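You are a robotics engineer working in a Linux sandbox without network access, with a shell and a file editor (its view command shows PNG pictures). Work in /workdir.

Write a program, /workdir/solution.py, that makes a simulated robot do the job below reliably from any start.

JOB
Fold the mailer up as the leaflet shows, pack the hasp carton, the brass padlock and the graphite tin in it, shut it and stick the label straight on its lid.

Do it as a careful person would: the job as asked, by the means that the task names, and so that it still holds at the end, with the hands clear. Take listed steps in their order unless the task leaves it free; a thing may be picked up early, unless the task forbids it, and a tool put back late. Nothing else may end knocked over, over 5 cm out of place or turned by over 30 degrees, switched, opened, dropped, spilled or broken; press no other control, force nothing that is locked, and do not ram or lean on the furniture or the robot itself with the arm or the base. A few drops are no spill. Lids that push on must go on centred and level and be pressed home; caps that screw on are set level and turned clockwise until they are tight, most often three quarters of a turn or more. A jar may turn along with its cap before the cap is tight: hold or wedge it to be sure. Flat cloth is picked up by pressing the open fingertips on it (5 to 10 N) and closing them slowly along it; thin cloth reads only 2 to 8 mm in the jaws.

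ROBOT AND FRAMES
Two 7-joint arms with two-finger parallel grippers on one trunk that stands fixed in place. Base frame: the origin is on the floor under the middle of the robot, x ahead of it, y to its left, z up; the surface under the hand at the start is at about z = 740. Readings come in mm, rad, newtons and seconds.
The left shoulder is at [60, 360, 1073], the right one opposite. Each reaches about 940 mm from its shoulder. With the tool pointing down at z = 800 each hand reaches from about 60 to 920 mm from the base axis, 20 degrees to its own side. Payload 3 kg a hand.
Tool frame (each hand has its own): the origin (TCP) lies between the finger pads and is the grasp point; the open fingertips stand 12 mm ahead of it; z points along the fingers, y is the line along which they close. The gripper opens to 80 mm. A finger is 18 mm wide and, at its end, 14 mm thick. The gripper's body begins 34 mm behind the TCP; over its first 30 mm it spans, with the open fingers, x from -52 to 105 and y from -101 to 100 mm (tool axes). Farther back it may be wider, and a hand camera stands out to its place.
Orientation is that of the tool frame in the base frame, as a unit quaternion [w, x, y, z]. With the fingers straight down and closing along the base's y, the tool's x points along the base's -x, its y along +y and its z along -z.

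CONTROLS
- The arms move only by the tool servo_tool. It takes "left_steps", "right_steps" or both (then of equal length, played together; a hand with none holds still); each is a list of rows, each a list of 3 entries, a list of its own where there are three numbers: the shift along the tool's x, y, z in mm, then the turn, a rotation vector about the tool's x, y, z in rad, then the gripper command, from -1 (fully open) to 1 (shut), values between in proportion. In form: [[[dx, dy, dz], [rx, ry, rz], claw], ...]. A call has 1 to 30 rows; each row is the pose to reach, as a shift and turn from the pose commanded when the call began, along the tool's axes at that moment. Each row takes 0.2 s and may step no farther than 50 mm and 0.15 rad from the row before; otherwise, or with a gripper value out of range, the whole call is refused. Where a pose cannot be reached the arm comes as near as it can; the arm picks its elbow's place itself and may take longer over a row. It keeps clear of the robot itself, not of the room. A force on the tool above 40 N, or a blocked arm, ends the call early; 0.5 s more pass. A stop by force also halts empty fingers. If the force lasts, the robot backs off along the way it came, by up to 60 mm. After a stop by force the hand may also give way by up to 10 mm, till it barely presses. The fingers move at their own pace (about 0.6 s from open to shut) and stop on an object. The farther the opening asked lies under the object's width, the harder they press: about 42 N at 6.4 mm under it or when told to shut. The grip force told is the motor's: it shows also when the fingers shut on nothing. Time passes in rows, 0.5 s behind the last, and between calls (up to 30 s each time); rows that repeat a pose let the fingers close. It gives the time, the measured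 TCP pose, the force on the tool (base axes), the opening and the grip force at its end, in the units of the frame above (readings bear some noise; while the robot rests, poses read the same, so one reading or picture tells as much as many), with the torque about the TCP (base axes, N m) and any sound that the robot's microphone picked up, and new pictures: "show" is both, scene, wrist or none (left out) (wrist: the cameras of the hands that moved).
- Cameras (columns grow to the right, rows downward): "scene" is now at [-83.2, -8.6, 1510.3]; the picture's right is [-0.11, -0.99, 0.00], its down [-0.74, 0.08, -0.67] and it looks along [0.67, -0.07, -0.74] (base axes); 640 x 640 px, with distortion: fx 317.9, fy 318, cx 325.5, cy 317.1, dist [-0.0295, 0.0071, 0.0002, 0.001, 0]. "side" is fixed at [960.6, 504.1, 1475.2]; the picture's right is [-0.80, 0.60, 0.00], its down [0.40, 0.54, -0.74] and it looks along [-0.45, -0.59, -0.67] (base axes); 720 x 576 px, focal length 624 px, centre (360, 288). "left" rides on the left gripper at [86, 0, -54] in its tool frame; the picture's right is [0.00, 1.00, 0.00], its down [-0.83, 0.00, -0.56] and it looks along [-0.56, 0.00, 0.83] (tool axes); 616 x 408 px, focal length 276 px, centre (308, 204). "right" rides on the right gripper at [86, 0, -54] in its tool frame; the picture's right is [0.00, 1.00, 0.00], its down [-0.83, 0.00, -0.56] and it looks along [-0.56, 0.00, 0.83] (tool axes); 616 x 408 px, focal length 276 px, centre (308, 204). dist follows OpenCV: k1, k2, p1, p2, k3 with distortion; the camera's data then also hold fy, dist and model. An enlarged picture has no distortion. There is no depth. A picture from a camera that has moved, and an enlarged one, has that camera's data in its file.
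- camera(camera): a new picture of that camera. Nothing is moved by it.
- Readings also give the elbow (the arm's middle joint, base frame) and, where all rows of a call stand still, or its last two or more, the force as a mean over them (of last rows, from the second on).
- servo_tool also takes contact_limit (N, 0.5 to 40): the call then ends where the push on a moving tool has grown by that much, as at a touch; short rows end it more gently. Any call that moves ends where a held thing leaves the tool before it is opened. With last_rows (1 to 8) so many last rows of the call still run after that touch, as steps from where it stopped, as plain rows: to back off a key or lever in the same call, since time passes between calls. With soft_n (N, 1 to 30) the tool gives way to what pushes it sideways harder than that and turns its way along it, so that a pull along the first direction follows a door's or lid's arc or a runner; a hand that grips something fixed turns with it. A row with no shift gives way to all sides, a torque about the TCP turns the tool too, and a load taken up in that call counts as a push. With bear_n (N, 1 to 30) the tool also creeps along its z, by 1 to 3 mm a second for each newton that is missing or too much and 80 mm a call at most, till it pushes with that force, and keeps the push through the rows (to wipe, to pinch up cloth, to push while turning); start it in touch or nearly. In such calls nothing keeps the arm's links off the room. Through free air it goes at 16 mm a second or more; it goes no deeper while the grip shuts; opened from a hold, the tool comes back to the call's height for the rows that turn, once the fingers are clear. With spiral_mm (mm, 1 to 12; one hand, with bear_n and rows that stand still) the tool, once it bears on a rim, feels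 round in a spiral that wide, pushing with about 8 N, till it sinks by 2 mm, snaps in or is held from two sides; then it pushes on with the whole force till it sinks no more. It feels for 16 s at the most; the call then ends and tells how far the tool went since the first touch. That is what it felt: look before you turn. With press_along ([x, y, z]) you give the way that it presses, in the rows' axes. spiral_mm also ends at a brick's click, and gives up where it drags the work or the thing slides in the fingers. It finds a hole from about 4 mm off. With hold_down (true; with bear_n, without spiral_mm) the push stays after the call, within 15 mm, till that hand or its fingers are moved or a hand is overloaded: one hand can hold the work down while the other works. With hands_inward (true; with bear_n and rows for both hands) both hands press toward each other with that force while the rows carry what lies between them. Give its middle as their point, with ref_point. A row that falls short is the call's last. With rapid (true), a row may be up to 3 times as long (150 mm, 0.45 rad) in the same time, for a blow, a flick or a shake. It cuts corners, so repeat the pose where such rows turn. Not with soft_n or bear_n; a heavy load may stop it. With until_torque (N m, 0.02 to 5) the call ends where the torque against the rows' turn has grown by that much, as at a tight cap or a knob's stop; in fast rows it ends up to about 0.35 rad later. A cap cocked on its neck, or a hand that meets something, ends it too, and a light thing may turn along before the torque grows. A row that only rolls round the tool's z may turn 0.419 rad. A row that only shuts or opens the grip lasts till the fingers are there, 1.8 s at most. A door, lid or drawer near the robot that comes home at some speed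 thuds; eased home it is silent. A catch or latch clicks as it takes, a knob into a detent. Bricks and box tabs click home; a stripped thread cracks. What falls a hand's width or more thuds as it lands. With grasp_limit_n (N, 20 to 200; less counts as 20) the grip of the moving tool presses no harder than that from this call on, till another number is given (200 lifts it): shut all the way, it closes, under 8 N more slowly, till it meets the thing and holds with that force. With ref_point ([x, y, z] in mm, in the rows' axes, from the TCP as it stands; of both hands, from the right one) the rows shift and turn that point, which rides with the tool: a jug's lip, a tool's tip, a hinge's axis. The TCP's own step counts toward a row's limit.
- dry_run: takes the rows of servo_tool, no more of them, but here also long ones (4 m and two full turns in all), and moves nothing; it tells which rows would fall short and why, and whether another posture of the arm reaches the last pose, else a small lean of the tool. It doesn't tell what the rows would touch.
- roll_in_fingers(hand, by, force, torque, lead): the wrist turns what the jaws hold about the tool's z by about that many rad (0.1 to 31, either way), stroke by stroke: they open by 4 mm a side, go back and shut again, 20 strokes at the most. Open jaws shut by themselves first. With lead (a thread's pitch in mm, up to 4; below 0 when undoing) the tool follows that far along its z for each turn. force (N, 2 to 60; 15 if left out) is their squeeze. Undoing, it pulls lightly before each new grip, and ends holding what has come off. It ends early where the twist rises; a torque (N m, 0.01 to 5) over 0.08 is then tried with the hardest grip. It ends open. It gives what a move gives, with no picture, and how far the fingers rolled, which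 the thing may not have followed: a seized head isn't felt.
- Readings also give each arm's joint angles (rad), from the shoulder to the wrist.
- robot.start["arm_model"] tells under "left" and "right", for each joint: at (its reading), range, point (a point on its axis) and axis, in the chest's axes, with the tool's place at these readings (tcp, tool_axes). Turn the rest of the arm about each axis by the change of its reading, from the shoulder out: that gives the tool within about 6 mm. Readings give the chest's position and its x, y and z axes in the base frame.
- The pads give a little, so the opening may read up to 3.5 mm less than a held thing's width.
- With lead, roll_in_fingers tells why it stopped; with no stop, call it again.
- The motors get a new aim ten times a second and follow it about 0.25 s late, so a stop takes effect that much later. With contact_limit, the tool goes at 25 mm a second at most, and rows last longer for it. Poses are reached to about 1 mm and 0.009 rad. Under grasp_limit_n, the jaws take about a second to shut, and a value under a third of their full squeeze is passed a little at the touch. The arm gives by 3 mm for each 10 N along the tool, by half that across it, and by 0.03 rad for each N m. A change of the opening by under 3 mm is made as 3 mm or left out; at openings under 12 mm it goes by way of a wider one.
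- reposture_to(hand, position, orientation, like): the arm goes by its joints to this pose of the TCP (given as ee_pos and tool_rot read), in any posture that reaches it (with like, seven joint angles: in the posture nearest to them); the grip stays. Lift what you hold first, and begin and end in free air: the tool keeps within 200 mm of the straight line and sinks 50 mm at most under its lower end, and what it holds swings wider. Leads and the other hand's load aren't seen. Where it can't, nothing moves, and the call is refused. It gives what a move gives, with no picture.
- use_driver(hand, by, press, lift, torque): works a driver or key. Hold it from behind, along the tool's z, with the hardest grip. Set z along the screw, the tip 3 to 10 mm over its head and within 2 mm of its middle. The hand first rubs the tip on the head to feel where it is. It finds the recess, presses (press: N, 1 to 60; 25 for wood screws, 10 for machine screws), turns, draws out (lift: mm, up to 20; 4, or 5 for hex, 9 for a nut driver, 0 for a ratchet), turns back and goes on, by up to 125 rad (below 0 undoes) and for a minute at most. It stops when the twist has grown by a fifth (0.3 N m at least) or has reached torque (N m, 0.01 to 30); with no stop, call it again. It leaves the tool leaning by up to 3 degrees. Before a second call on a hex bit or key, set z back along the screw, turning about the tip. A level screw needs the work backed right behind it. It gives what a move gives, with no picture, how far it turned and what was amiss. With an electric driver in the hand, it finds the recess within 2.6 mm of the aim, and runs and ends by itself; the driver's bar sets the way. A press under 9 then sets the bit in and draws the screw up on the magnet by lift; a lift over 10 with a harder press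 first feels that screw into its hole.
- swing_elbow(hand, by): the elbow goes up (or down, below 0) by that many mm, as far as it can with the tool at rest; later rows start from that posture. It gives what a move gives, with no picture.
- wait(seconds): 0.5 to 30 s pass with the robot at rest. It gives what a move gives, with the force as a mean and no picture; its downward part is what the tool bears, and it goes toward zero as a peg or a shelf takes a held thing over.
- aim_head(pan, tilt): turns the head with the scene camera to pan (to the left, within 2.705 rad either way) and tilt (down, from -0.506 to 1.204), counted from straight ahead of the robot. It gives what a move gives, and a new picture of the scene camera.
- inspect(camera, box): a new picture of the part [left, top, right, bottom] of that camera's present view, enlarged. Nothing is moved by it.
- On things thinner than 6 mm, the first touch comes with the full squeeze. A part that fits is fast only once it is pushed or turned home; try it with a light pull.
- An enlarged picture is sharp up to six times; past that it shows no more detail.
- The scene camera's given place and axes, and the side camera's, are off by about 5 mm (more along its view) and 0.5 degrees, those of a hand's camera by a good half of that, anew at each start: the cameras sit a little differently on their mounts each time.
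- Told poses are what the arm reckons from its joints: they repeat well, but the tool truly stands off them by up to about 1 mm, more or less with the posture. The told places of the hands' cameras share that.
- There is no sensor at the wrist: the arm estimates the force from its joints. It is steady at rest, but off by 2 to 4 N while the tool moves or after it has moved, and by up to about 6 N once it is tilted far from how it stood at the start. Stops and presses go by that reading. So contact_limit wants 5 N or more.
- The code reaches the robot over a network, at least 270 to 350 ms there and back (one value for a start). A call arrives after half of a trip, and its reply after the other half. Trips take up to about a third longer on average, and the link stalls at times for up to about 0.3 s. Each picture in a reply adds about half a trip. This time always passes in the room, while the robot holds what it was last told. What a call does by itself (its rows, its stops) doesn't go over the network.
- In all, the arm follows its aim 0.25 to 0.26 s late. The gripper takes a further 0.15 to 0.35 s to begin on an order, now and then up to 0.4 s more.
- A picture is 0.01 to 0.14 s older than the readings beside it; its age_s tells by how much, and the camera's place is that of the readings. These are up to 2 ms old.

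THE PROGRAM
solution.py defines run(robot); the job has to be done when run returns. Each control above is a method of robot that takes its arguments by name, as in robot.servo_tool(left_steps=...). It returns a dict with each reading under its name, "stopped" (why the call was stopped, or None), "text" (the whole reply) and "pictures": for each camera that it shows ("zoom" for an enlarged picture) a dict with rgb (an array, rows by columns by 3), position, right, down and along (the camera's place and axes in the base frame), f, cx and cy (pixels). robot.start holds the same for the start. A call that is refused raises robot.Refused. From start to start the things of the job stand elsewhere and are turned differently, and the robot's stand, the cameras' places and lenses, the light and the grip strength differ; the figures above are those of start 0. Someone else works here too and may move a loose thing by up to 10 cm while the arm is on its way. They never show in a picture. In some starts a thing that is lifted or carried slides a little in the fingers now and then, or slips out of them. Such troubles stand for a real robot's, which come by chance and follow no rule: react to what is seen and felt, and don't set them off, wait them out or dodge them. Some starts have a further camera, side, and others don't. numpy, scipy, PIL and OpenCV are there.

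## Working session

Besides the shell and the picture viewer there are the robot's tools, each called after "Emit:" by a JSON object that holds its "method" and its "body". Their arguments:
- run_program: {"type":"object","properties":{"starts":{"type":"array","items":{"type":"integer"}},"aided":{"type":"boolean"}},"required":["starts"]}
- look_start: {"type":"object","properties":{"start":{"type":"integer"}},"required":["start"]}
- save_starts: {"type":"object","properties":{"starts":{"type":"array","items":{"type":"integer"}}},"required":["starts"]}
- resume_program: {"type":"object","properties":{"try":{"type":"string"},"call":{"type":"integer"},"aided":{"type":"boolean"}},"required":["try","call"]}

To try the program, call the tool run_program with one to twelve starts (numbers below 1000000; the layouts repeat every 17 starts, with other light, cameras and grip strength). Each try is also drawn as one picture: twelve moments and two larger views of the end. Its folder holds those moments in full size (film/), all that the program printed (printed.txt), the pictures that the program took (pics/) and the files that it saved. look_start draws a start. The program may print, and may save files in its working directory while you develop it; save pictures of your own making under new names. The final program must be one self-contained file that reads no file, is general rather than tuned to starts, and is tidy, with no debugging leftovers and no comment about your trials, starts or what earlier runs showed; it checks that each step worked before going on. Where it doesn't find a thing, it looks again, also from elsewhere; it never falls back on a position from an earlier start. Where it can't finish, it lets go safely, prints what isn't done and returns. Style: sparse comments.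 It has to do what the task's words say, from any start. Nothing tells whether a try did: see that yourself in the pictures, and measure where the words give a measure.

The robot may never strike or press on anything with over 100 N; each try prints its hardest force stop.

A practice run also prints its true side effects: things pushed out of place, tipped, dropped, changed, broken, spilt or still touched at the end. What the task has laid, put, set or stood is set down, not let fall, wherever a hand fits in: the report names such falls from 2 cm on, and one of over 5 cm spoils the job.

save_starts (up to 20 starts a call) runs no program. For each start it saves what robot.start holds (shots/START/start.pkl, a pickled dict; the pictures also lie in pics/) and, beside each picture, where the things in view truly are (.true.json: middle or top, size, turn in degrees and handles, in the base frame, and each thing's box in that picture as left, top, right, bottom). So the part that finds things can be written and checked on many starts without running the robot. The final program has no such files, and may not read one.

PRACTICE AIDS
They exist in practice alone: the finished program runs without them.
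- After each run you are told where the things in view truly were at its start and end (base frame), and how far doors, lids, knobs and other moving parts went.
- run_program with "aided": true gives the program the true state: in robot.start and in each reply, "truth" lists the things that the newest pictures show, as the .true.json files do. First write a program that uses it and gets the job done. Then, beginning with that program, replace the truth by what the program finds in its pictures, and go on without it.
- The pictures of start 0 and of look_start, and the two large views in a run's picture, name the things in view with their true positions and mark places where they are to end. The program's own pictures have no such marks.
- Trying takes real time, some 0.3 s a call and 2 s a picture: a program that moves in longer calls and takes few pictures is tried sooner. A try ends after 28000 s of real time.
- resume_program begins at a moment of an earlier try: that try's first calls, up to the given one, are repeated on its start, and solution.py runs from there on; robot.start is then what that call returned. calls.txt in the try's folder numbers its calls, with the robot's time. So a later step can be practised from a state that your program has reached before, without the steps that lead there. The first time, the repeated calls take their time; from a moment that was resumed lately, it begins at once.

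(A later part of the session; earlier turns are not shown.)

```bash
cd /workdir; cat stages.py; cat lib0.py
```

```text
from lib0 import *
def align(b,edge,dy=0):
    F=tframe(b); G=Frame([edge+78,F.c[1]+dy],0)
    L=lambda M,u,z:M.at([u,168,z],tool(90),g=0); R=lambda M,u,z:M.at([u,-165,z],tool(-90,25,90),(-5.7,0,12),0)
    b.move(left=[L(F,80,z) for z in(150,10,0.3)],right=[R(F,80,z) for z in(150,10,0.3)]); state(b,'down')
    Ms=[Frame(F.c+(G.c-F.c)*k/8,F.yaw+(G.yaw-F.yaw)*k/8) for k in range(9)]
    b.move(left=[L(M,66.8,0.3) for M in Ms],right=[R(M,66.8,0.3) for M in Ms],step=12); state(b,'pushed')
    b.move(left=[L(G,72,0.3),L(G,72,60),G.at([20,220,180],tool(90),g=80)],right=[R(G,72,0.3),R(G,72,60),G.at([20,-120,180],tool(-90),g=80)])
    state(b)
def frontwall(b):
    F=tframe(b); RH=tool(180,40,0); KH=(-7,0,11); RL=tool(0,35,180); K=(8.7,46.6,12); V=32
    H=[-56.5,V,1.5]; O=[-1,0,0]; arc=lambda ts,r=48:[F.at(wallpt(H,O,t,r),RL,K) for t in ts]
    hold=[F.at([25,-10,120],RH,KH),F.at([25,-10,7],RH,KH)]
    under=[F.at([-110,V+110,140],RL,K),F.at([-132,V,30],RL,K),F.at([-128,V,-14],RL,K),F.at([-108,V,-14],RL,K)]
    swing(b,'right',hold); swing(b,'left',under+arc([90,140]))
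    b.move(right=hold); b.move(right=[F.at([25,-10,-1],RH,KH)],step=3); state(b,'hold')
    b.move(left=under); state(b,'under')
    b.move(left=[F.at([u,V,z],RL,K) for u,z in((-105,-9),(-103,-3),(-100,5),(-96,14),(-92,24))]+arc([45,55]),step=8); state(b,'up')
    for ts in([65,75,85],[95,105,115],[125,135],[143]):
        b.move(left=arc(ts),step=8); state(b,f'th{ts[-1]}')
    b.call('wait',seconds=6); state(b)
    b.move(left=arc([125,110,95,80,65,55])+[F.at([-100,V+30,80],RL,K),F.at([-60,V+160,160],RL,K)]); state(b,'rel')
    b.move(right=[F.at([25,-10,15],RH,KH),F.at([25,-40,150],RH,KH)]); state(b,'free')
def grip(F,v,g,lean=0,dz=0,th=90,s=1):
    """a hand (s: 1 left, -1 right) on the front wall, leaning outwards by lean"""
    M=ry(th-90); return F.at([-56.5,v,1.5+dz]+M@[0,0,47],M@tool(90*s,lean,90*s),(0,0,0),g)
def wing(F,bw,lid,g=0,out=0,dz=0,du=0):
    o,M=lidpose(bw,lid); return F.at(o+M@[64,112+out,0]+[du,0,dz],M@rz(-30)@tool(180,90,90),(0,0,0),g)
BACK=np.array(((36,0,0,0,80),(34,10,16,-1,80),(30,22,30,-2,80),(24,42,48,-3,80),(15,62,60,-3,78),(6,80,70,-4,74),(1,98,78,-5,70),(0,115,86,-5,65),(0,128,92,-5,61),(0,138,96,-5,58),(0,145,98,-5,57)),float)
def backwall(b):
    F=tframe(b); hold=lambda G,g=0,dz=0,th=80:grip(G,60,g,-10,dz,th,-1); G=rolled(F,36)
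    def both(k):
        G=rolled(F,k[0]); return wing(G,k[1],k[2],du=k[3]),hold(G,th=k[4])
    def link(ks):
        w=[both(k) for k in ks]; b.move(left=[x[0] for x in w],right=[x[1] for x in w],turn=0.149,step=49)
    b.move(left=[F.at([40,260,220],tool(180))])
    swing(b,'right',[hold(F,60,110)]+[both(k)[1] for k in BACK[::3]])
    swing(b,'left',[wing(G,0,0,80,90)]+[both(k)[0] for k in BACK[::3]])
    b.move(right=[hold(F,60,30),hold(F,60)]); b.move(right=[hold(F)]); state(b,'pinched')
    b.move(right=[hold(rolled(F,r)) for r in(6,12,18,24,30,36)]); state(b,'rolled')
    b.move(left=[wing(G,0,0,80)])
    b.move(left=[wing(G,0,0)]); state(b,'wing'); print(b.last['left_gripper_width'])
    link([a+(c-a)*t for a,c in zip(BACK,BACK[1:]) for t in(1/3,2/3,1)]); state(b,'link')
    b.call('wait',seconds=6); state(b)
    end=np.array([0,85,63,0,80]); link([BACK[-1]+(end-BACK[-1])*t for t in np.arange(1,11)/10]); state(b,'back')
    b.move(right=[hold(F,40,0,80)]); b.move(right=[hold(F,40,25,80),grip(F,-72,40,0,25,75,-1),grip(F,-72,40,0,0,75,-1)]); state(b,'over'); b.move(right=[grip(F,-72,0,0,0,75,-1)]); state(b,'held')
    b.move(left=[wing(F,85,63,60)]); b.move(left=[wing(F,85,63,60,50),wing(F,85,63,60,70,60)],right=[grip(F,-72,0,s=-1)]); state(b,'free')
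def swap(b,F,hv):
    b.move(right=[grip(rolled(F,r),hv,0,s=-1) for r in(20,13,6,0)],left=[(F.p([-40,150,200]),None,40)]); state(b,'down')
    swing(b,'left',[grip(F,72,40,0,110),grip(F,72,40),grip(rolled(F,-26),72,40)])
    b.move(left=[grip(F,72,40,0,30),grip(F,72,40)]); b.move(left=[grip(F,72,0)]); state(b,'left holds')
    b.move(right=[grip(F,hv,40,s=-1)]); b.move(right=[grip(F,hv,40,0,60,s=-1)]); state(b,'swapped')
def mir(s,cam,lu,lw):
    """tool on side s (1 left, -1 right); cam as for the right side; lean along u and outwards"""
    return tool(-s*cam,np.hypot(lu,lw),np.degrees(np.arctan2(s*lw,lu)))
def earpt(s,back,wall,th,r,h,d):
    t,a=np.radians([wall,th]); k=1 if back else -1
    up=np.array([k*np.cos(t),0,np.sin(t)]); nr=np.array([-k*np.sin(t),0,np.cos(t)]); o=np.array([0,s,0.])
    return np.array([56.5*k,90*s,1.5])+h*up+r*(o*np.cos(a)+nr*np.sin(a))-d*(nr*np.cos(a)-o*np.sin(a))
def ears(b,F0,s,bw,hv,fw=90,peak=150):
    h,o=('left','right') if s>0 else ('right','left'); N='L' if s>0 else 'R'; F=rolled(F0,26*s)
    b.move(**{h:[(F0.p([0,280*s,300]),None)]}); b.move(**{o:[grip(rolled(F0,r*s),-s*hv,0,s=-s) for r in(6,13,20,26)]}); state(b,'rolled')
    def back(th,r=42,d=None,up=0):
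        k=np.clip(th/150,0,1); d=np.interp(th,[0,40,150],[19,12,12.5]) if d is None else d
        return F.at(earpt(s,1,bw+4*k,th,r,34+up,d),mir(s,217-60*k,-2-14*k,46-27*k),(0,-s*6.6,6),0)
    def front(th,r=40,d=13,up=0): return F.at(earpt(s,0,fw,th,r,35+up,d),mir(s,140,4,8),(0,-s*46.6,6),80)
    way=[back(0,130,26,70),back(0,75,26,10),back(0,42,26)]+[back(t) for t in range(0,peak+1,15)]
    swing(b,h,way[::3]+[front(0),front(150)])
    b.move(**{h:way[:3]}); state(b,'behind')
    for i in(3,7,11): b.move(**{h:way[i:i+4]}); state(b,'back ear')
    b.call('wait',seconds=4); state(b)
    b.move(**{h:[back(135),back(120),back(105),back(90),back(80,d=16),back(80,d=20,up=35)]}); state(b,'rel')
    b.move(**{h:[front(0,40,22,50),front(0,40,22)]}); state(b,'before')
    for ts in((0,15,30,45),(60,75,90,105),(120,135,peak)): b.move(**{h:[front(t) for t in ts]}); state(b,'front ear')
    b.call('wait',seconds=4); state(b)
    b.move(**{h:[front(135),front(120),front(105),front(90),front(80,d=16),front(80,d=20,up=45)]}); state(b,'rel')
def side(b,F,s,hv=68):
    h,o=('left','right') if s>0 else ('right','left'); N='L' if s>0 else 'R'
    def under(roll,e,r,lean,g=20):
        t=np.radians(e)
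        return rolled(F,roll*s).at([0,s*(93.3+r*np.cos(t)),1.5+r*np.sin(t)],mir(s,180,0,lean),(0,-s*(g/2+13.3),12),g)
    def tent(w,z,g,lean): return F.at([0,w*s,z],mir(s,180,0,lean),(0,s*g/2,12),g)
    hold=lambda roll:grip(rolled(F,roll*s),-s*hv,0,s=-s)
    b.move(**{h:[under(26,40,190,40),under(26,15,170,55),under(26,-12,150,60),under(26,-9,116,60)]}); state(b,'under')
    ks=np.array([(26,-9,116,60),(24,10,112,58),(21,30,108,54),(18,50,102,48),(14,65,90,42),(8,80,78,38),(0,97,70,35)],float)
    for a,c in zip(ks,ks[1:]):
        w=[a+(c-a)*t for t in(1/3,2/3,1)]; print([int(lowest(under(*k))) for k in w])
        b.move(**{h:[under(*k) for k in w],o:[hold(k[0]) for k in w]},step=49); state(b,f'e{c[1]}')
    mark(b,'outer')
def tent(F,s,w,z,g,lean): return F.at([0,w*s,z],mir(s,180,0,lean),(0,s*g/2,12),g)
def roof(b,F,s):
    h='left' if s>0 else 'right'
    for k in((102,49,35,35),(96,47,50,35),(95.5,42,50,20),(95.5,32,45,8)):
        b.move(**{h:[tent(F,s,*k)]},step=5,turn=0.06); state(b,f'tent{k}')
def press(F,z,g,u=0,out=0): return F.at([u,92+out,z],tool(-90,84,90),(-8.7,0,4.5),g)
def clamp0(b,F,hv):
    b.move(left=[grip(F,hv,50)]); state(b,'let go'); b.move(left=[grip(F,hv,50,0,50),grip(F,hv+120,50,0,130)])
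    swing(b,'left',[press(F,200,80,0,120),press(F,55,80)])
    b.move(left=[press(F,80,80,0,40),press(F,68,80)]); state(b,'over')
def clamp(b,F):
    for z,g in((58,80),(58,64),(55,64),(55,50),(53.5,50),(53.5,38)):
        b.move(left=[press(F,z,g)],step=4); state(b,f'z{z} g{g}')
def lock(b,F,s):
    h='left' if s>0 else 'right'; N='L' if s>0 else 'R'
    for k in((95.5,24,30,0),(95.5,24,20,0),(95.5,24,10,0)):
        b.move(**{h:[tent(F,s,*k)]*2},step=5,turn=0.06); state(b,f'tent{k}'); print(b.last[h+'_gripper_width'],b.last[h+'_grip_force'])
    p,R,_=tent(F,s,95.5,24,10,0); b.move(**{h:[(p,R,0)]*3}); state(b,'shut'); print(b.last[h+'_gripper_width'])
    b.move(**{h:[(p,R,14)]*2}); b.move(**{h:[(p-[0,0,13],R,14)]},step=3,contact_limit=20); state(b,'palm'); print(F.inv(b.pose(h)[0]))
    b.move(**{h:[(p,R,14),(p,R,30),(p,R,30)]}); state(b,'open')
def leftside(b,F):
    s=1; rl=lambda r:rolled(F,r,0,-95)
    def under(roll,e,r,lean,g=20):
        t=np.radians(e)
        return rl(roll).at([0,93.3+r*np.cos(t),1.5+r*np.sin(t)],mir(s,180,0,lean),(0,-(g/2+13.3),12),g)
    hold=lambda roll:tent(rl(roll),-1,95.5,24,10,0)[:2]+(0,)
    b.move(right=[hold(0)]*3); state(b,'hold')
    b.move(left=[press(F,80,54),press(F,100,54,0,50),press(F,200,54,0,120)])
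    ks=np.array([(15,-9,116,60),(14,10,112,58),(12,30,108,54),(9,50,102,48),(6,65,90,42),(3,80,78,38),(0,97,70,35)],float)
    swing(b,'left',[under(15,40,190,40)]+[under(*k) for k in ks]+[tent(F,1,95.5,24,10,0)])
    b.move(right=[hold(r) for r in(5,10,15)]); state(b,'rolled')
    w=[under(15,15,170,55),under(15,-10,150,60),under(*ks[0])]; print([int(lowest(k)) for k in w]); b.move(left=w); state(b,'under')
    for a,c in zip(ks,ks[1:]):
        w=[a+(c-a)*t for t in(1/3,2/3,1)]; print([int(lowest(under(*k))) for k in w])
        b.move(left=[under(*k) for k in w],right=[hold(k[0]) for k in w],step=49); state(b,f'e{c[1]}')
def pack(b,F):
    for name,w,u,v,roll in(('hasp carton',36,2,-47,14),('brass padlock',40,-10,45,-14),('graphite tin',44,15,-3,0)):
        t=b.T[name]; c=np.array(t['centre']); ax=t['yaw']+(90 if 'carton' in name else 0)
        if 'tin' in name: ax=b.T['order board']['yaw']+90
        cam=(ax+90)%180
        R=tool(cam); top=c+[0,0,10.5]
        if 'padlock' in name: print(t)
        b.move(left=[(top+[0,0,130],R,w+16),(top+[0,0,25],R)]); b.zoom('left',c,60,'g'+name[-3:])
        b.move(left=[(top,R)],step=15); b.move(left=[(top,R,0)],grasp_limit_n=20 if 'carton' in name else 40); print(name,b.last['left_gripper_width'],b.last['left_grip_force'])
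        put=lambda dz,g:F.at([u,v,18.5+dz+(3 if roll==0 else 0)],rx(-roll)@tool(180),(0,0,10.5),g)
        b.move(left=[(top+[0,0,130],R),put(130,0),put(20,0),put(8,0),put(0,0)]); state(b,'put'); print(b.last['left_gripper_width'])
        b.move(left=[put(0,w+4)]*2); b.move(left=[put(130,w+4)]); state(b,'left it'); print(F.inv(b.T[name]['centre']),b.T[name]['yaw'],b.T[name]['tilt'])
        F=tframe(b)
def chain(F,s,e,r,lean,g=20):
    t=np.radians(e)
    return F.at([0,s*(93.3+r*np.cos(t)),1.5+r*np.sin(t)],mir(s,180,0,lean),(0,-s*(g/2+13.3),12),g)
RAISE=((38,135,28),(42,110,30),(54,102,32),(65,90,35),(80,78,35),(97,70,35))
def relax(b,F):
    b.call('wait',seconds=2)
    b.move(right=[chain(F,-1,*k) for k in RAISE[::-1][1:]]); look(b,'relaxed',('side',))
def clamp2(b,F):
    for z,g,u in((59,80,3),(57.5,72,2),(56,63,1),(54.5,54,0)):
        b.move(left=[press(F,z,g,u)]*2,step=4); look(b,f'z{z} g{g}',('side',),'BW FW LFE LBE'.split())
def lock2(b,F,s):
    h='left' if s>0 else 'right'; N='L' if s>0 else 'R'; K=['BW','FW']+[N+k for k in('OW','WT','IW')]
    def lk(t,r): print(heard(r),F.inv(b.pose(h)[0])); look(b,t,('side',),K)
    for k in((95.5,24,30,0),(95.5,22,20,0),(95,20,11,0)):
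        r=b.move(**{h:[tent(F,s,*k)]*2},step=5,turn=0.06); lk(f'tent{k}',r)
    r=b.move(**{h:[tent(F,s,95,8,11,0)]},step=3,contact_limit=18); lk('palm',r)
    p,R=b.pose(h); r=b.move(**{h:[(p+[0,0,5],R,11),(p+[0,0,5],R,30),(p+[0,0,5],R,30)]}); lk('open',r)
RAISE=((38,135,28),(42,110,30),(54,102,32),(66,100,35),(80,100,35),(92,100,35))
def side2(b,F,s,hv):
    h,o=('left','right') if s>0 else ('right','left')
    under=lambda roll,e,r,lean:chain(rolled(F,roll*s),s,e,r,lean)
    hold=lambda roll:grip(rolled(F,roll*s),-s*hv,0,s=-s)
    b.move(**{h:[under(26,40,190,40),under(26,15,170,55),under(26,-12,150,60),under(26,-9,116,60)]}); state(b,'under')
    ks=np.array([(26,-9,116,60),(24,10,112,58),(21,30,108,54),(18,50,102,48),(14,65,100,42),(8,80,100,38),(0,94,100,35)],float)
    w=[a+(c-a)*t for a,c in zip(ks,ks[1:]) for t in(1/3,2/3,1)]
    b.move(**{h:[under(*k) for k in w],o:[hold(k[0]) for k in w]},step=49); state(b,'up')
def relax(b,F):
    b.call('wait',seconds=2)
    b.move(right=[chain(F,-1,*k) for k in RAISE[::-1][1:]]); look(b,'relaxed',('side',))
def roof2(b,F,s):
    h='left' if s>0 else 'right'
    for w in([chain(F,s,105,97,35,35),tent(F,s,105,49.5,50,35)],[tent(F,s,96,47,50,35)],[tent(F,s,95.5,42,50,20)],[tent(F,s,95.5,34,42,8)]):
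        b.move(**{h:w},step=6,turn=0.06); state(b,'roof')
def lock3(b,F,s):
    h='left' if s>0 else 'right'; N='L' if s>0 else 'R'; K=['BW','FW']+[N+k for k in('OW','WT','IW')]
    def lk(t,r): print(heard(r),F.inv(b.pose(h)[0])); look(b,t,('side',),K)
    for k in((95.5,30,30,0),(95.5,28,20,0),(95,26,10,0)):
        r=b.move(**{h:[tent(F,s,*k)]*3},step=5,turn=0.06); lk(f'tent{k}',r)
    p,R,_=tent(F,s,95,26,10,0); r=b.move(**{h:[(p,R,0)]*3}); lk('shut',r); print([k for k in r if 'hear' in k or 'sound' in k])
    r=b.move(**{h:[(p,R,30)]*3}); lk('open',r)
def lock3(b,F,s):
    h='left' if s>0 else 'right'; N='L' if s>0 else 'R'; K=['BW','FW']+[N+k for k in('OW','WT','IW')]; b.clicks=0
    def lk(t): print(F.inv(b.pose(h)[0])); look(b,t,('side',),K)
    for k in((95.5,27,32,0),(97,26,24,-10),(98,26,18,-12),(98,27,14,-10),(96,26,10,-4)):
        b.move(**{h:[tent(F,s,*k)]*3},step=5,turn=0.06); lk(f'tent{k}')
    if b.clicks<2:
        p,R,_=tent(F,s,95,26,10,0); b.move(**{h:[(p,R,0)]*3}); lk('shut')
    b.move(**{h:[tent(F,s,100,26,24,0)]*3}); lk('open')
    return b.clicks
def lift(b,s,hv):
    """the hand opposite side s holds the front wall at hv and rolls; returns the flat frame"""
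    o='right' if s>0 else 'left'; F=tframe(b)
    for i in range(3):
        b.move(**{o:[grip(rolled(F,r*s),hv,0,s=-s) for r in(6,13,20,26)]}); look(b,'rolled',('scene',))
        if b.T['mailer']['tilt']>20: return F
        b.move(**{o:[grip(rolled(F,r*s),hv,0,s=-s) for r in(20,13,6,0)]},contact_limit=6); p,R=b.pose(o)
        b.move(**{o:[(p,R,30)]*3}); b.move(**{o:[(p+[0,0,40],R,40)]}); look(b,'slipped',('scene',)); F=tframe(b)
        b.move(**{o:[grip(F,hv,40,0,30,s=-s),grip(F,hv,40,s=-s)]}); b.move(**{o:[grip(F,hv,0,s=-s)]})
    raise Abort
def lock3(b,F,s):
    h='left' if s>0 else 'right'; b.clicks=0
    for k in((95.5,27,32,0),(97,26,24,-10),(98,26,18,-12),(98,27,14,-10),(96,26,10,-4)):
        b.move(**{h:[tent(F,s,*k)]*3},step=5,turn=0.06); state(b,f'tent{k}')
        if b.clicks>1: break
    if b.clicks<2:
        p,R,_=tent(F,s,95,26,10,0); b.move(**{h:[(p,R,0)]*3}); state(b,'shut')
    b.move(**{h:[tent(F,s,100,26,24,0)]*3}); state(b,'open')
def lock3(b,F,s):
    h='left' if s>0 else 'right'; b.clicks=0
    for k in((95.5,27,32,0),(97,26,24,-10),(98,26,18,-12),(98,27,14,-10),(95.5,22,11,0)):
        b.move(**{h:[tent(F,s,*k)]*3},step=5,turn=0.06); state(b,f'tent{k}')
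    b.move(**{h:[tent(F,s,95.5,8,11,0)]},step=3,contact_limit=14); state(b,'palm'); print(F.inv(b.pose(h)[0]))
    b.move(**{h:[tent(F,s,96,22,11,0),tent(F,s,100,26,24,0),tent(F,s,100,26,24,0)]}); state(b,'open')
import numpy as np, cv2, json, pickle
from scipy.spatial.transform import Rotation as Rot
def qR(q): return Rot.from_quat([q[1],q[2],q[3],q[0]]).as_matrix()
def rv(v): return Rot.from_rotvec(v).as_matrix()
def rx(d): return rv([np.radians(d),0,0])
def ry(d): return rv([0,np.radians(d),0])
def rz(d): return rv([0,0,np.radians(d)])
DOWN=np.array([[-1.,0,0],[0,1,0],[0,0,-1]])
HANDS=('left','right')
np.set_printoptions(precision=1,suppress=True,linewidth=200)
def save(name,p):
    cv2.imwrite(name+'.png',p['rgb'][:,:,::-1])
    pickle.dump(p,open(name+'.pkl','wb'))
def proj(p,P):
    d=np.array(P,float)-p['position']; z=d@p['along']
    return np.stack([p['cx']+p['f']*(d@p['right'])/z,p['cy']+p['f']*(d@p['down'])/z],-1)
class Abort(Exception): pass
class Bot:
    def __init__(s,robot):
        s.r=robot; s.last=robot.start; s.T={}; s.n=0
        s.cmd={h:s.pose(h) for h in HANDS}
        s.gap={h:(80. if s.last[h+'_gripper_width']>78 else 0.) for h in HANDS}
        s.note(s.last)
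    def note(s,r):
        for t in r.get('truth') or []: s.T[t['name']]=t
        if 'left_ee_pos' in r: s.last=r
        for l in r['text'].split('\n'):
            if l.startswith('heard'): s.clicks=getattr(s,'clicks',0)+l.count('click'); print('  ',l)
        return r
    def call(s,name,**kw):
        s.n+=1
        return s.note(getattr(s.r,name)(**kw))
    def pose(s,h): return np.array(s.last[h+'_ee_pos']),qR(s.last[h+'_tool_rot'])
    def force(s,h): return np.array(s.last[h+'_ft_force'])
    def rows(s,h,way,step,turn):
        p0,R0=s.cmd[h]; g=s.gap[h]; out=[]
        for w in way:
            p=p0 if w[0] is None else np.array(w[0],float)
            R=R0 if len(w)<2 or w[1] is None else w[1]
            if len(w)>2 and w[2] is not None: g=w[2]
            d=Rot.from_matrix(R0.T@R).as_rotvec()
            n=int(max(1,np.ceil(np.linalg.norm(p-p0)/step-1e-6),np.ceil(np.linalg.norm(d)/turn)))
            out+=[(p0+(p-p0)*(i+1)/n,R0@rv(d*(i+1)/n),g) for i in range(n)]
            p0,R0=p,R
        return out
    def move(s,left=None,right=None,step=35,turn=0.13,**kw):
        plan={h:s.rows(h,w,step,turn) for h,w in zip(HANDS,(left,right)) if w}
        n=max(len(v) for v in plan.values())
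        for v in plan.values(): v+=[v[-1]]*(n-len(v))
        for i in range(0,n,30):
            a={}
            for h,v in plan.items():
                p0,R0=s.cmd[h]
                a[h+'_steps']=[[(R0.T@(p-p0)).tolist(),Rot.from_matrix(R0.T@R).as_rotvec().tolist(),float(np.clip(1-g/40,-1,1))] for p,R,g in v[i:i+30]]
            r=s.call('servo_tool',**a,**kw)
            for h,v in plan.items():
                p,R,g=v[i:i+30][-1]; s.cmd[h]=(p,R); s.gap[h]=g
                short=[x for k,x in r.items() if k.startswith(h+' hand out of reach')]
                if short:
                    print('  SHORT',h,short[0][:150])
                    if np.linalg.norm(s.pose(h)[0]-p)>12: raise Abort
                if short or r['stopped'] or 'bear_n' in kw or 'soft_n' in kw: s.cmd[h]=s.pose(h)
            if r['stopped']:
                print('  stopped:',r['stopped'][:110])
                if 'contact_limit' not in kw and 'held thing' not in r['stopped']: raise Abort
                break
        return r
    def go(s,h,p=None,R=None,g=None,**kw): return s.move(**{h:[(p,R,g)]},**kw)
    def err(s,h):
        p,R=s.pose(h); return p-s.cmd[h][0],np.degrees(Rot.from_matrix(R@s.cmd[h][1].T).as_rotvec())
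    def zoom(s,cam,P,half,name):
        if cam not in s.__dict__.setdefault('cams',{}) or cam in HANDS:
            s.cams[cam]=s.r.start['pictures'][cam] if cam in (s.r.start.get('pictures') or {}) and cam not in HANDS else s.call('camera',camera=cam)['pictures'][cam]
        p=s.cams[cam]; c=proj(p,P); H,W=p['rgb'].shape[:2]
        k=half*p['f']/((np.array(P)-p['position'])@p['along'])
        box=[int(max(0,c[0]-k*W/H)),int(max(0,c[1]-k)),int(min(W,c[0]+k*W/H)),int(min(H,c[1]+k))]
        z=s.call('inspect',camera=cam,box=box)['pictures']['zoom']; z['pose']={h:s.pose(h) for h in HANDS}; save(name,z); return z
def tool(cam,lean=0,to=0):
    """camera side points to azimuth cam; the hand leans by lean degrees towards azimuth to"""
    a=np.radians(to)
    return rv(np.radians(lean)*np.array([-np.sin(a),np.cos(a),0]))@rz(cam-180)@DOWN
class Frame:
    def __init__(s,c,yaw): s.c=np.array([c[0],c[1],740.]); s.yaw=yaw; s.R=rz(yaw)
    def p(s,q): return s.c+s.R@np.array(q,float)
    def inv(s,p): return s.R.T@(np.array(p,float)-s.c)
    def at(s,q,R,off=(0,0,12),g=None):
        R=s.R@R; return (s.p(q)-R@np.array(off,float),R,g)
def tframe(b):
    m=b.T['mailer']; return Frame(m['centre'],m['yaw']+90)
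def short(n): return ''.join(w[0] for w in n.split()[1:]).upper()
def state(b,tag=''):
    T={t['name']:t for t in b.last.get('truth') or []}
    m=T.get('mailer',{})
    print(f"[{b.n}] {tag}",m.get('centre'),m.get('yaw'),m.get('tilt'),' '.join(f"{short(n)}={t['now']:.0f}" for n,t in sorted(T.items()) if 'now' in t),'FL',b.force('left'),'FR',b.force('right'),'w',b.last['left_gripper_width'],b.last['right_gripper_width'],f"t{b.last['t']:.0f}")
def dry(b,left=None,right=None):
    a={}
    for h,w in zip(HANDS,(left,right)):
        if w:
            p0,R0=b.cmd[h]
            a[h+'_steps']=[[(R0.T@(p-p0)).tolist(),Rot.from_matrix(R0.T@R).as_rotvec().tolist(),float(np.clip(1-(b.gap[h] if g is None else g)/40,-1,1))] for p,R,g in w]
    return b.call('dry_run',**a)
import sys as _s
def quiet(): _s.stdout=open('log.txt','w',buffering=1)
def ang(b,n): 
    return [t['now'] for t in b.last['truth'] if short(t['name'])==n and 'now' in t][0] if any(short(t['name'])==n and 'now' in t for t in b.last['truth']) else None
def projd(p,P):
    d=np.array(P,float)-p['position']; z=d@p['along']; x=d@p['right']/z; y=d@p['down']/z
    if 'dist' in p:
        k1,k2,p1,p2,k3=p['dist']; r=x*x+y*y; k=1+r*(k1+r*(k2+r*k3))
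        x,y=x*k+2*p1*x*y+p2*(r+2*x*x),y*k+p1*(r+2*y*y)+2*p2*x*y
    return np.stack([p['cx']+p['f']*x,p['cy']+p.get('fy',p['f'])*y],-1)
def truths(i):
    import glob
    T={}
    for f in glob.glob(f'/workdir/shots/{i}/pics/*.true.json'):
        for t in json.load(open(f))['things']: T[t['name']]=t
    return T
def wallpt(hinge,out,th,r,thick=1.5):
    """point on the outer face of a panel; hinge point, flat direction out, angle th"""
    t=np.radians(th); o=np.array(out,float); up=np.array([0,0,1.])
    return np.array(hinge,float)+r*(o*np.cos(t)+up*np.sin(t))+thick*(o*np.sin(t)-up*np.cos(t))

def dev(f):
    def run(robot):
        quiet(); b=Bot(robot)
        try: f(b)
        except Abort: state(b,'ABORT')
    return run
def lidpose(bw,lid):
    t=np.radians(bw); return np.array([56.5+57.9*np.cos(t),0,1.5+57.9*np.sin(t)]),ry(-lid)
def mark(b,tag): print('MARK',tag,b.n)
def axrot(a,t):
    K=np.array([[0,-a[2],a[1]],[a[2],0,-a[0]],[-a[1],a[0],0]]); return np.eye(3)+np.sin(t)*K+(1-np.cos(t))*K@K
class Arm:
    def __init__(s,m,chest):
        s.at=np.array(m['at']); s.lo,s.hi=np.array(m['range']).T; s.pt=np.array(m['point'])+chest
        s.ax=np.array(m['axis']); s.ax/=np.linalg.norm(s.ax,axis=1)[:,None]; s.tcp=np.array(m['tcp'])+chest; s.R=np.array(m['tool_axes']).T
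    def fk(s,q):
        R=np.eye(3); t=np.zeros(3); O=[]; A=[]
        for p,a,d in zip(s.pt,s.ax,q-s.at):
            O.append(R@p+t); A.append(R@a); Q=axrot(a,d); t=t+R@(p-Q@p); R=R@Q
        return R@s.tcp+t,R@s.R,np.array(O),np.array(A)
    def ik(s,p,R,q,n=40):
        for i in range(n):
            P,Q,O,A=s.fk(q); e=np.r_[(p-P)/300,Rot.from_matrix(R@Q.T).as_rotvec()]
            if i>10 and e@e<1e-5: break
            J=np.c_[np.cross(A,P-O)/300,A].T; Ji=J.T@np.linalg.inv(J@J.T+2e-3*np.eye(6))
            x=(2*q-s.lo-s.hi)/(s.hi-s.lo); pull=-0.3*x**5-0.05*q*[0,0,1,0,0,0,0]
            d=Ji@e+(pull-Ji@J@pull)*(i<n-10); q=np.clip(q+d*min(1,0.35/np.abs(d).max()),s.lo,s.hi)
        return q,np.minimum(q-s.lo,s.hi-q).min()-5*np.linalg.norm(e)
    def posture(s,way):
        """the posture for the first pose from which the whole way keeps farthest from the joints' ends"""
        best=[]
        for tw,roll in((a,c) for a in(0,-1.5,1.5) for c in(-2.8,-1.0,1.0)):
            q0,m=s.ik(*way[0][:2],np.array([0,0.3,0,2.0,tw,0.9,roll]),60); q=q0; ms=[m]
            if best and m<max(x[0] for x in best): continue
            for w in way[1:]: q,m=s.ik(*w[:2],q); ms.append(m)
            best.append((min(min(ms),0.5)-0.12*abs(q0[4]),min(ms),q0))
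        return max(best,key=lambda x:x[0])[1:]
_S=pickle.load(open('/workdir/shots/0/start.pkl','rb'))
ARM={h:Arm(_S['arm_model'][h],np.array(_S['chest position'])) for h in HANDS}
def swing(b,h,way,quiet=False):
    m,q=ARM[h].posture(way); p,R=way[0][:2]; x,y,z,w=Rot.from_matrix(R).as_quat(); t=b.last['t']
    try: r=b.call('reposture_to',hand=h,position=p.tolist(),orientation=[w,x,y,z],like=q.tolist())
    except b.r.Refused as e: print('REFUSED',h,e); raise Abort
    b.cmd[h]=b.pose(h)
    print(f'  swing {h} margin {m:.2f} like',np.round(q,2).tolist(),'got',r[h+'_joint angles'],'off',b.pose(h)[0]-p,f"{r['t']-t:.1f}s",r['stopped'] or '')
def sync(b,**g):
    for h in HANDS: b.gap[h]=g.get(h,b.last[h+'_gripper_width'] if b.last[h+'_grip_force']<5 else 0)
def rolled(F,roll,lift=0,v=None):
    """frame F rolled about a line along u on the table; positive lifts the left side"""
    G=Frame(F.c,F.yaw); o=np.array([0,-140*np.sign(roll) if v is None else v,0]); M=rx(roll)
    G.c=F.p(o-M@o+[0,0,lift]); G.R=F.R@M; return G
def lowest(w):
    import model
    return min((model.boxpts(b)@w[1].T+w[0])[:,2].min() for b in model.hand(w[2] or 0).values())-740
def look(b,tag='',cams=('scene','side'),only=None):
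    T={t['name']:t for t in b.last.get('truth') or []}
    for c in cams:
        try: T.update({t['name']:t for t in b.call('camera',camera=c).get('truth') or []})
        except b.r.Refused: pass
    m=T.get('mailer',{})
    print(f"[{b.n}] {tag}",m.get('centre'),m.get('yaw'),m.get('tilt'),' '.join(f"{short(n)}={t['now']:.0f}" for n,t in sorted(T.items()) if 'now' in t and (only is None or short(n) in only)),'FL',b.force('left'),'FR',b.force('right'),'w',b.last['left_gripper_width'],b.last['right_gripper_width'])
def heard(r): return [l[:100] for l in r['text'].split('\n') if any(k in l for k in('sound','heard','click','thud','microphone'))] or ''
```

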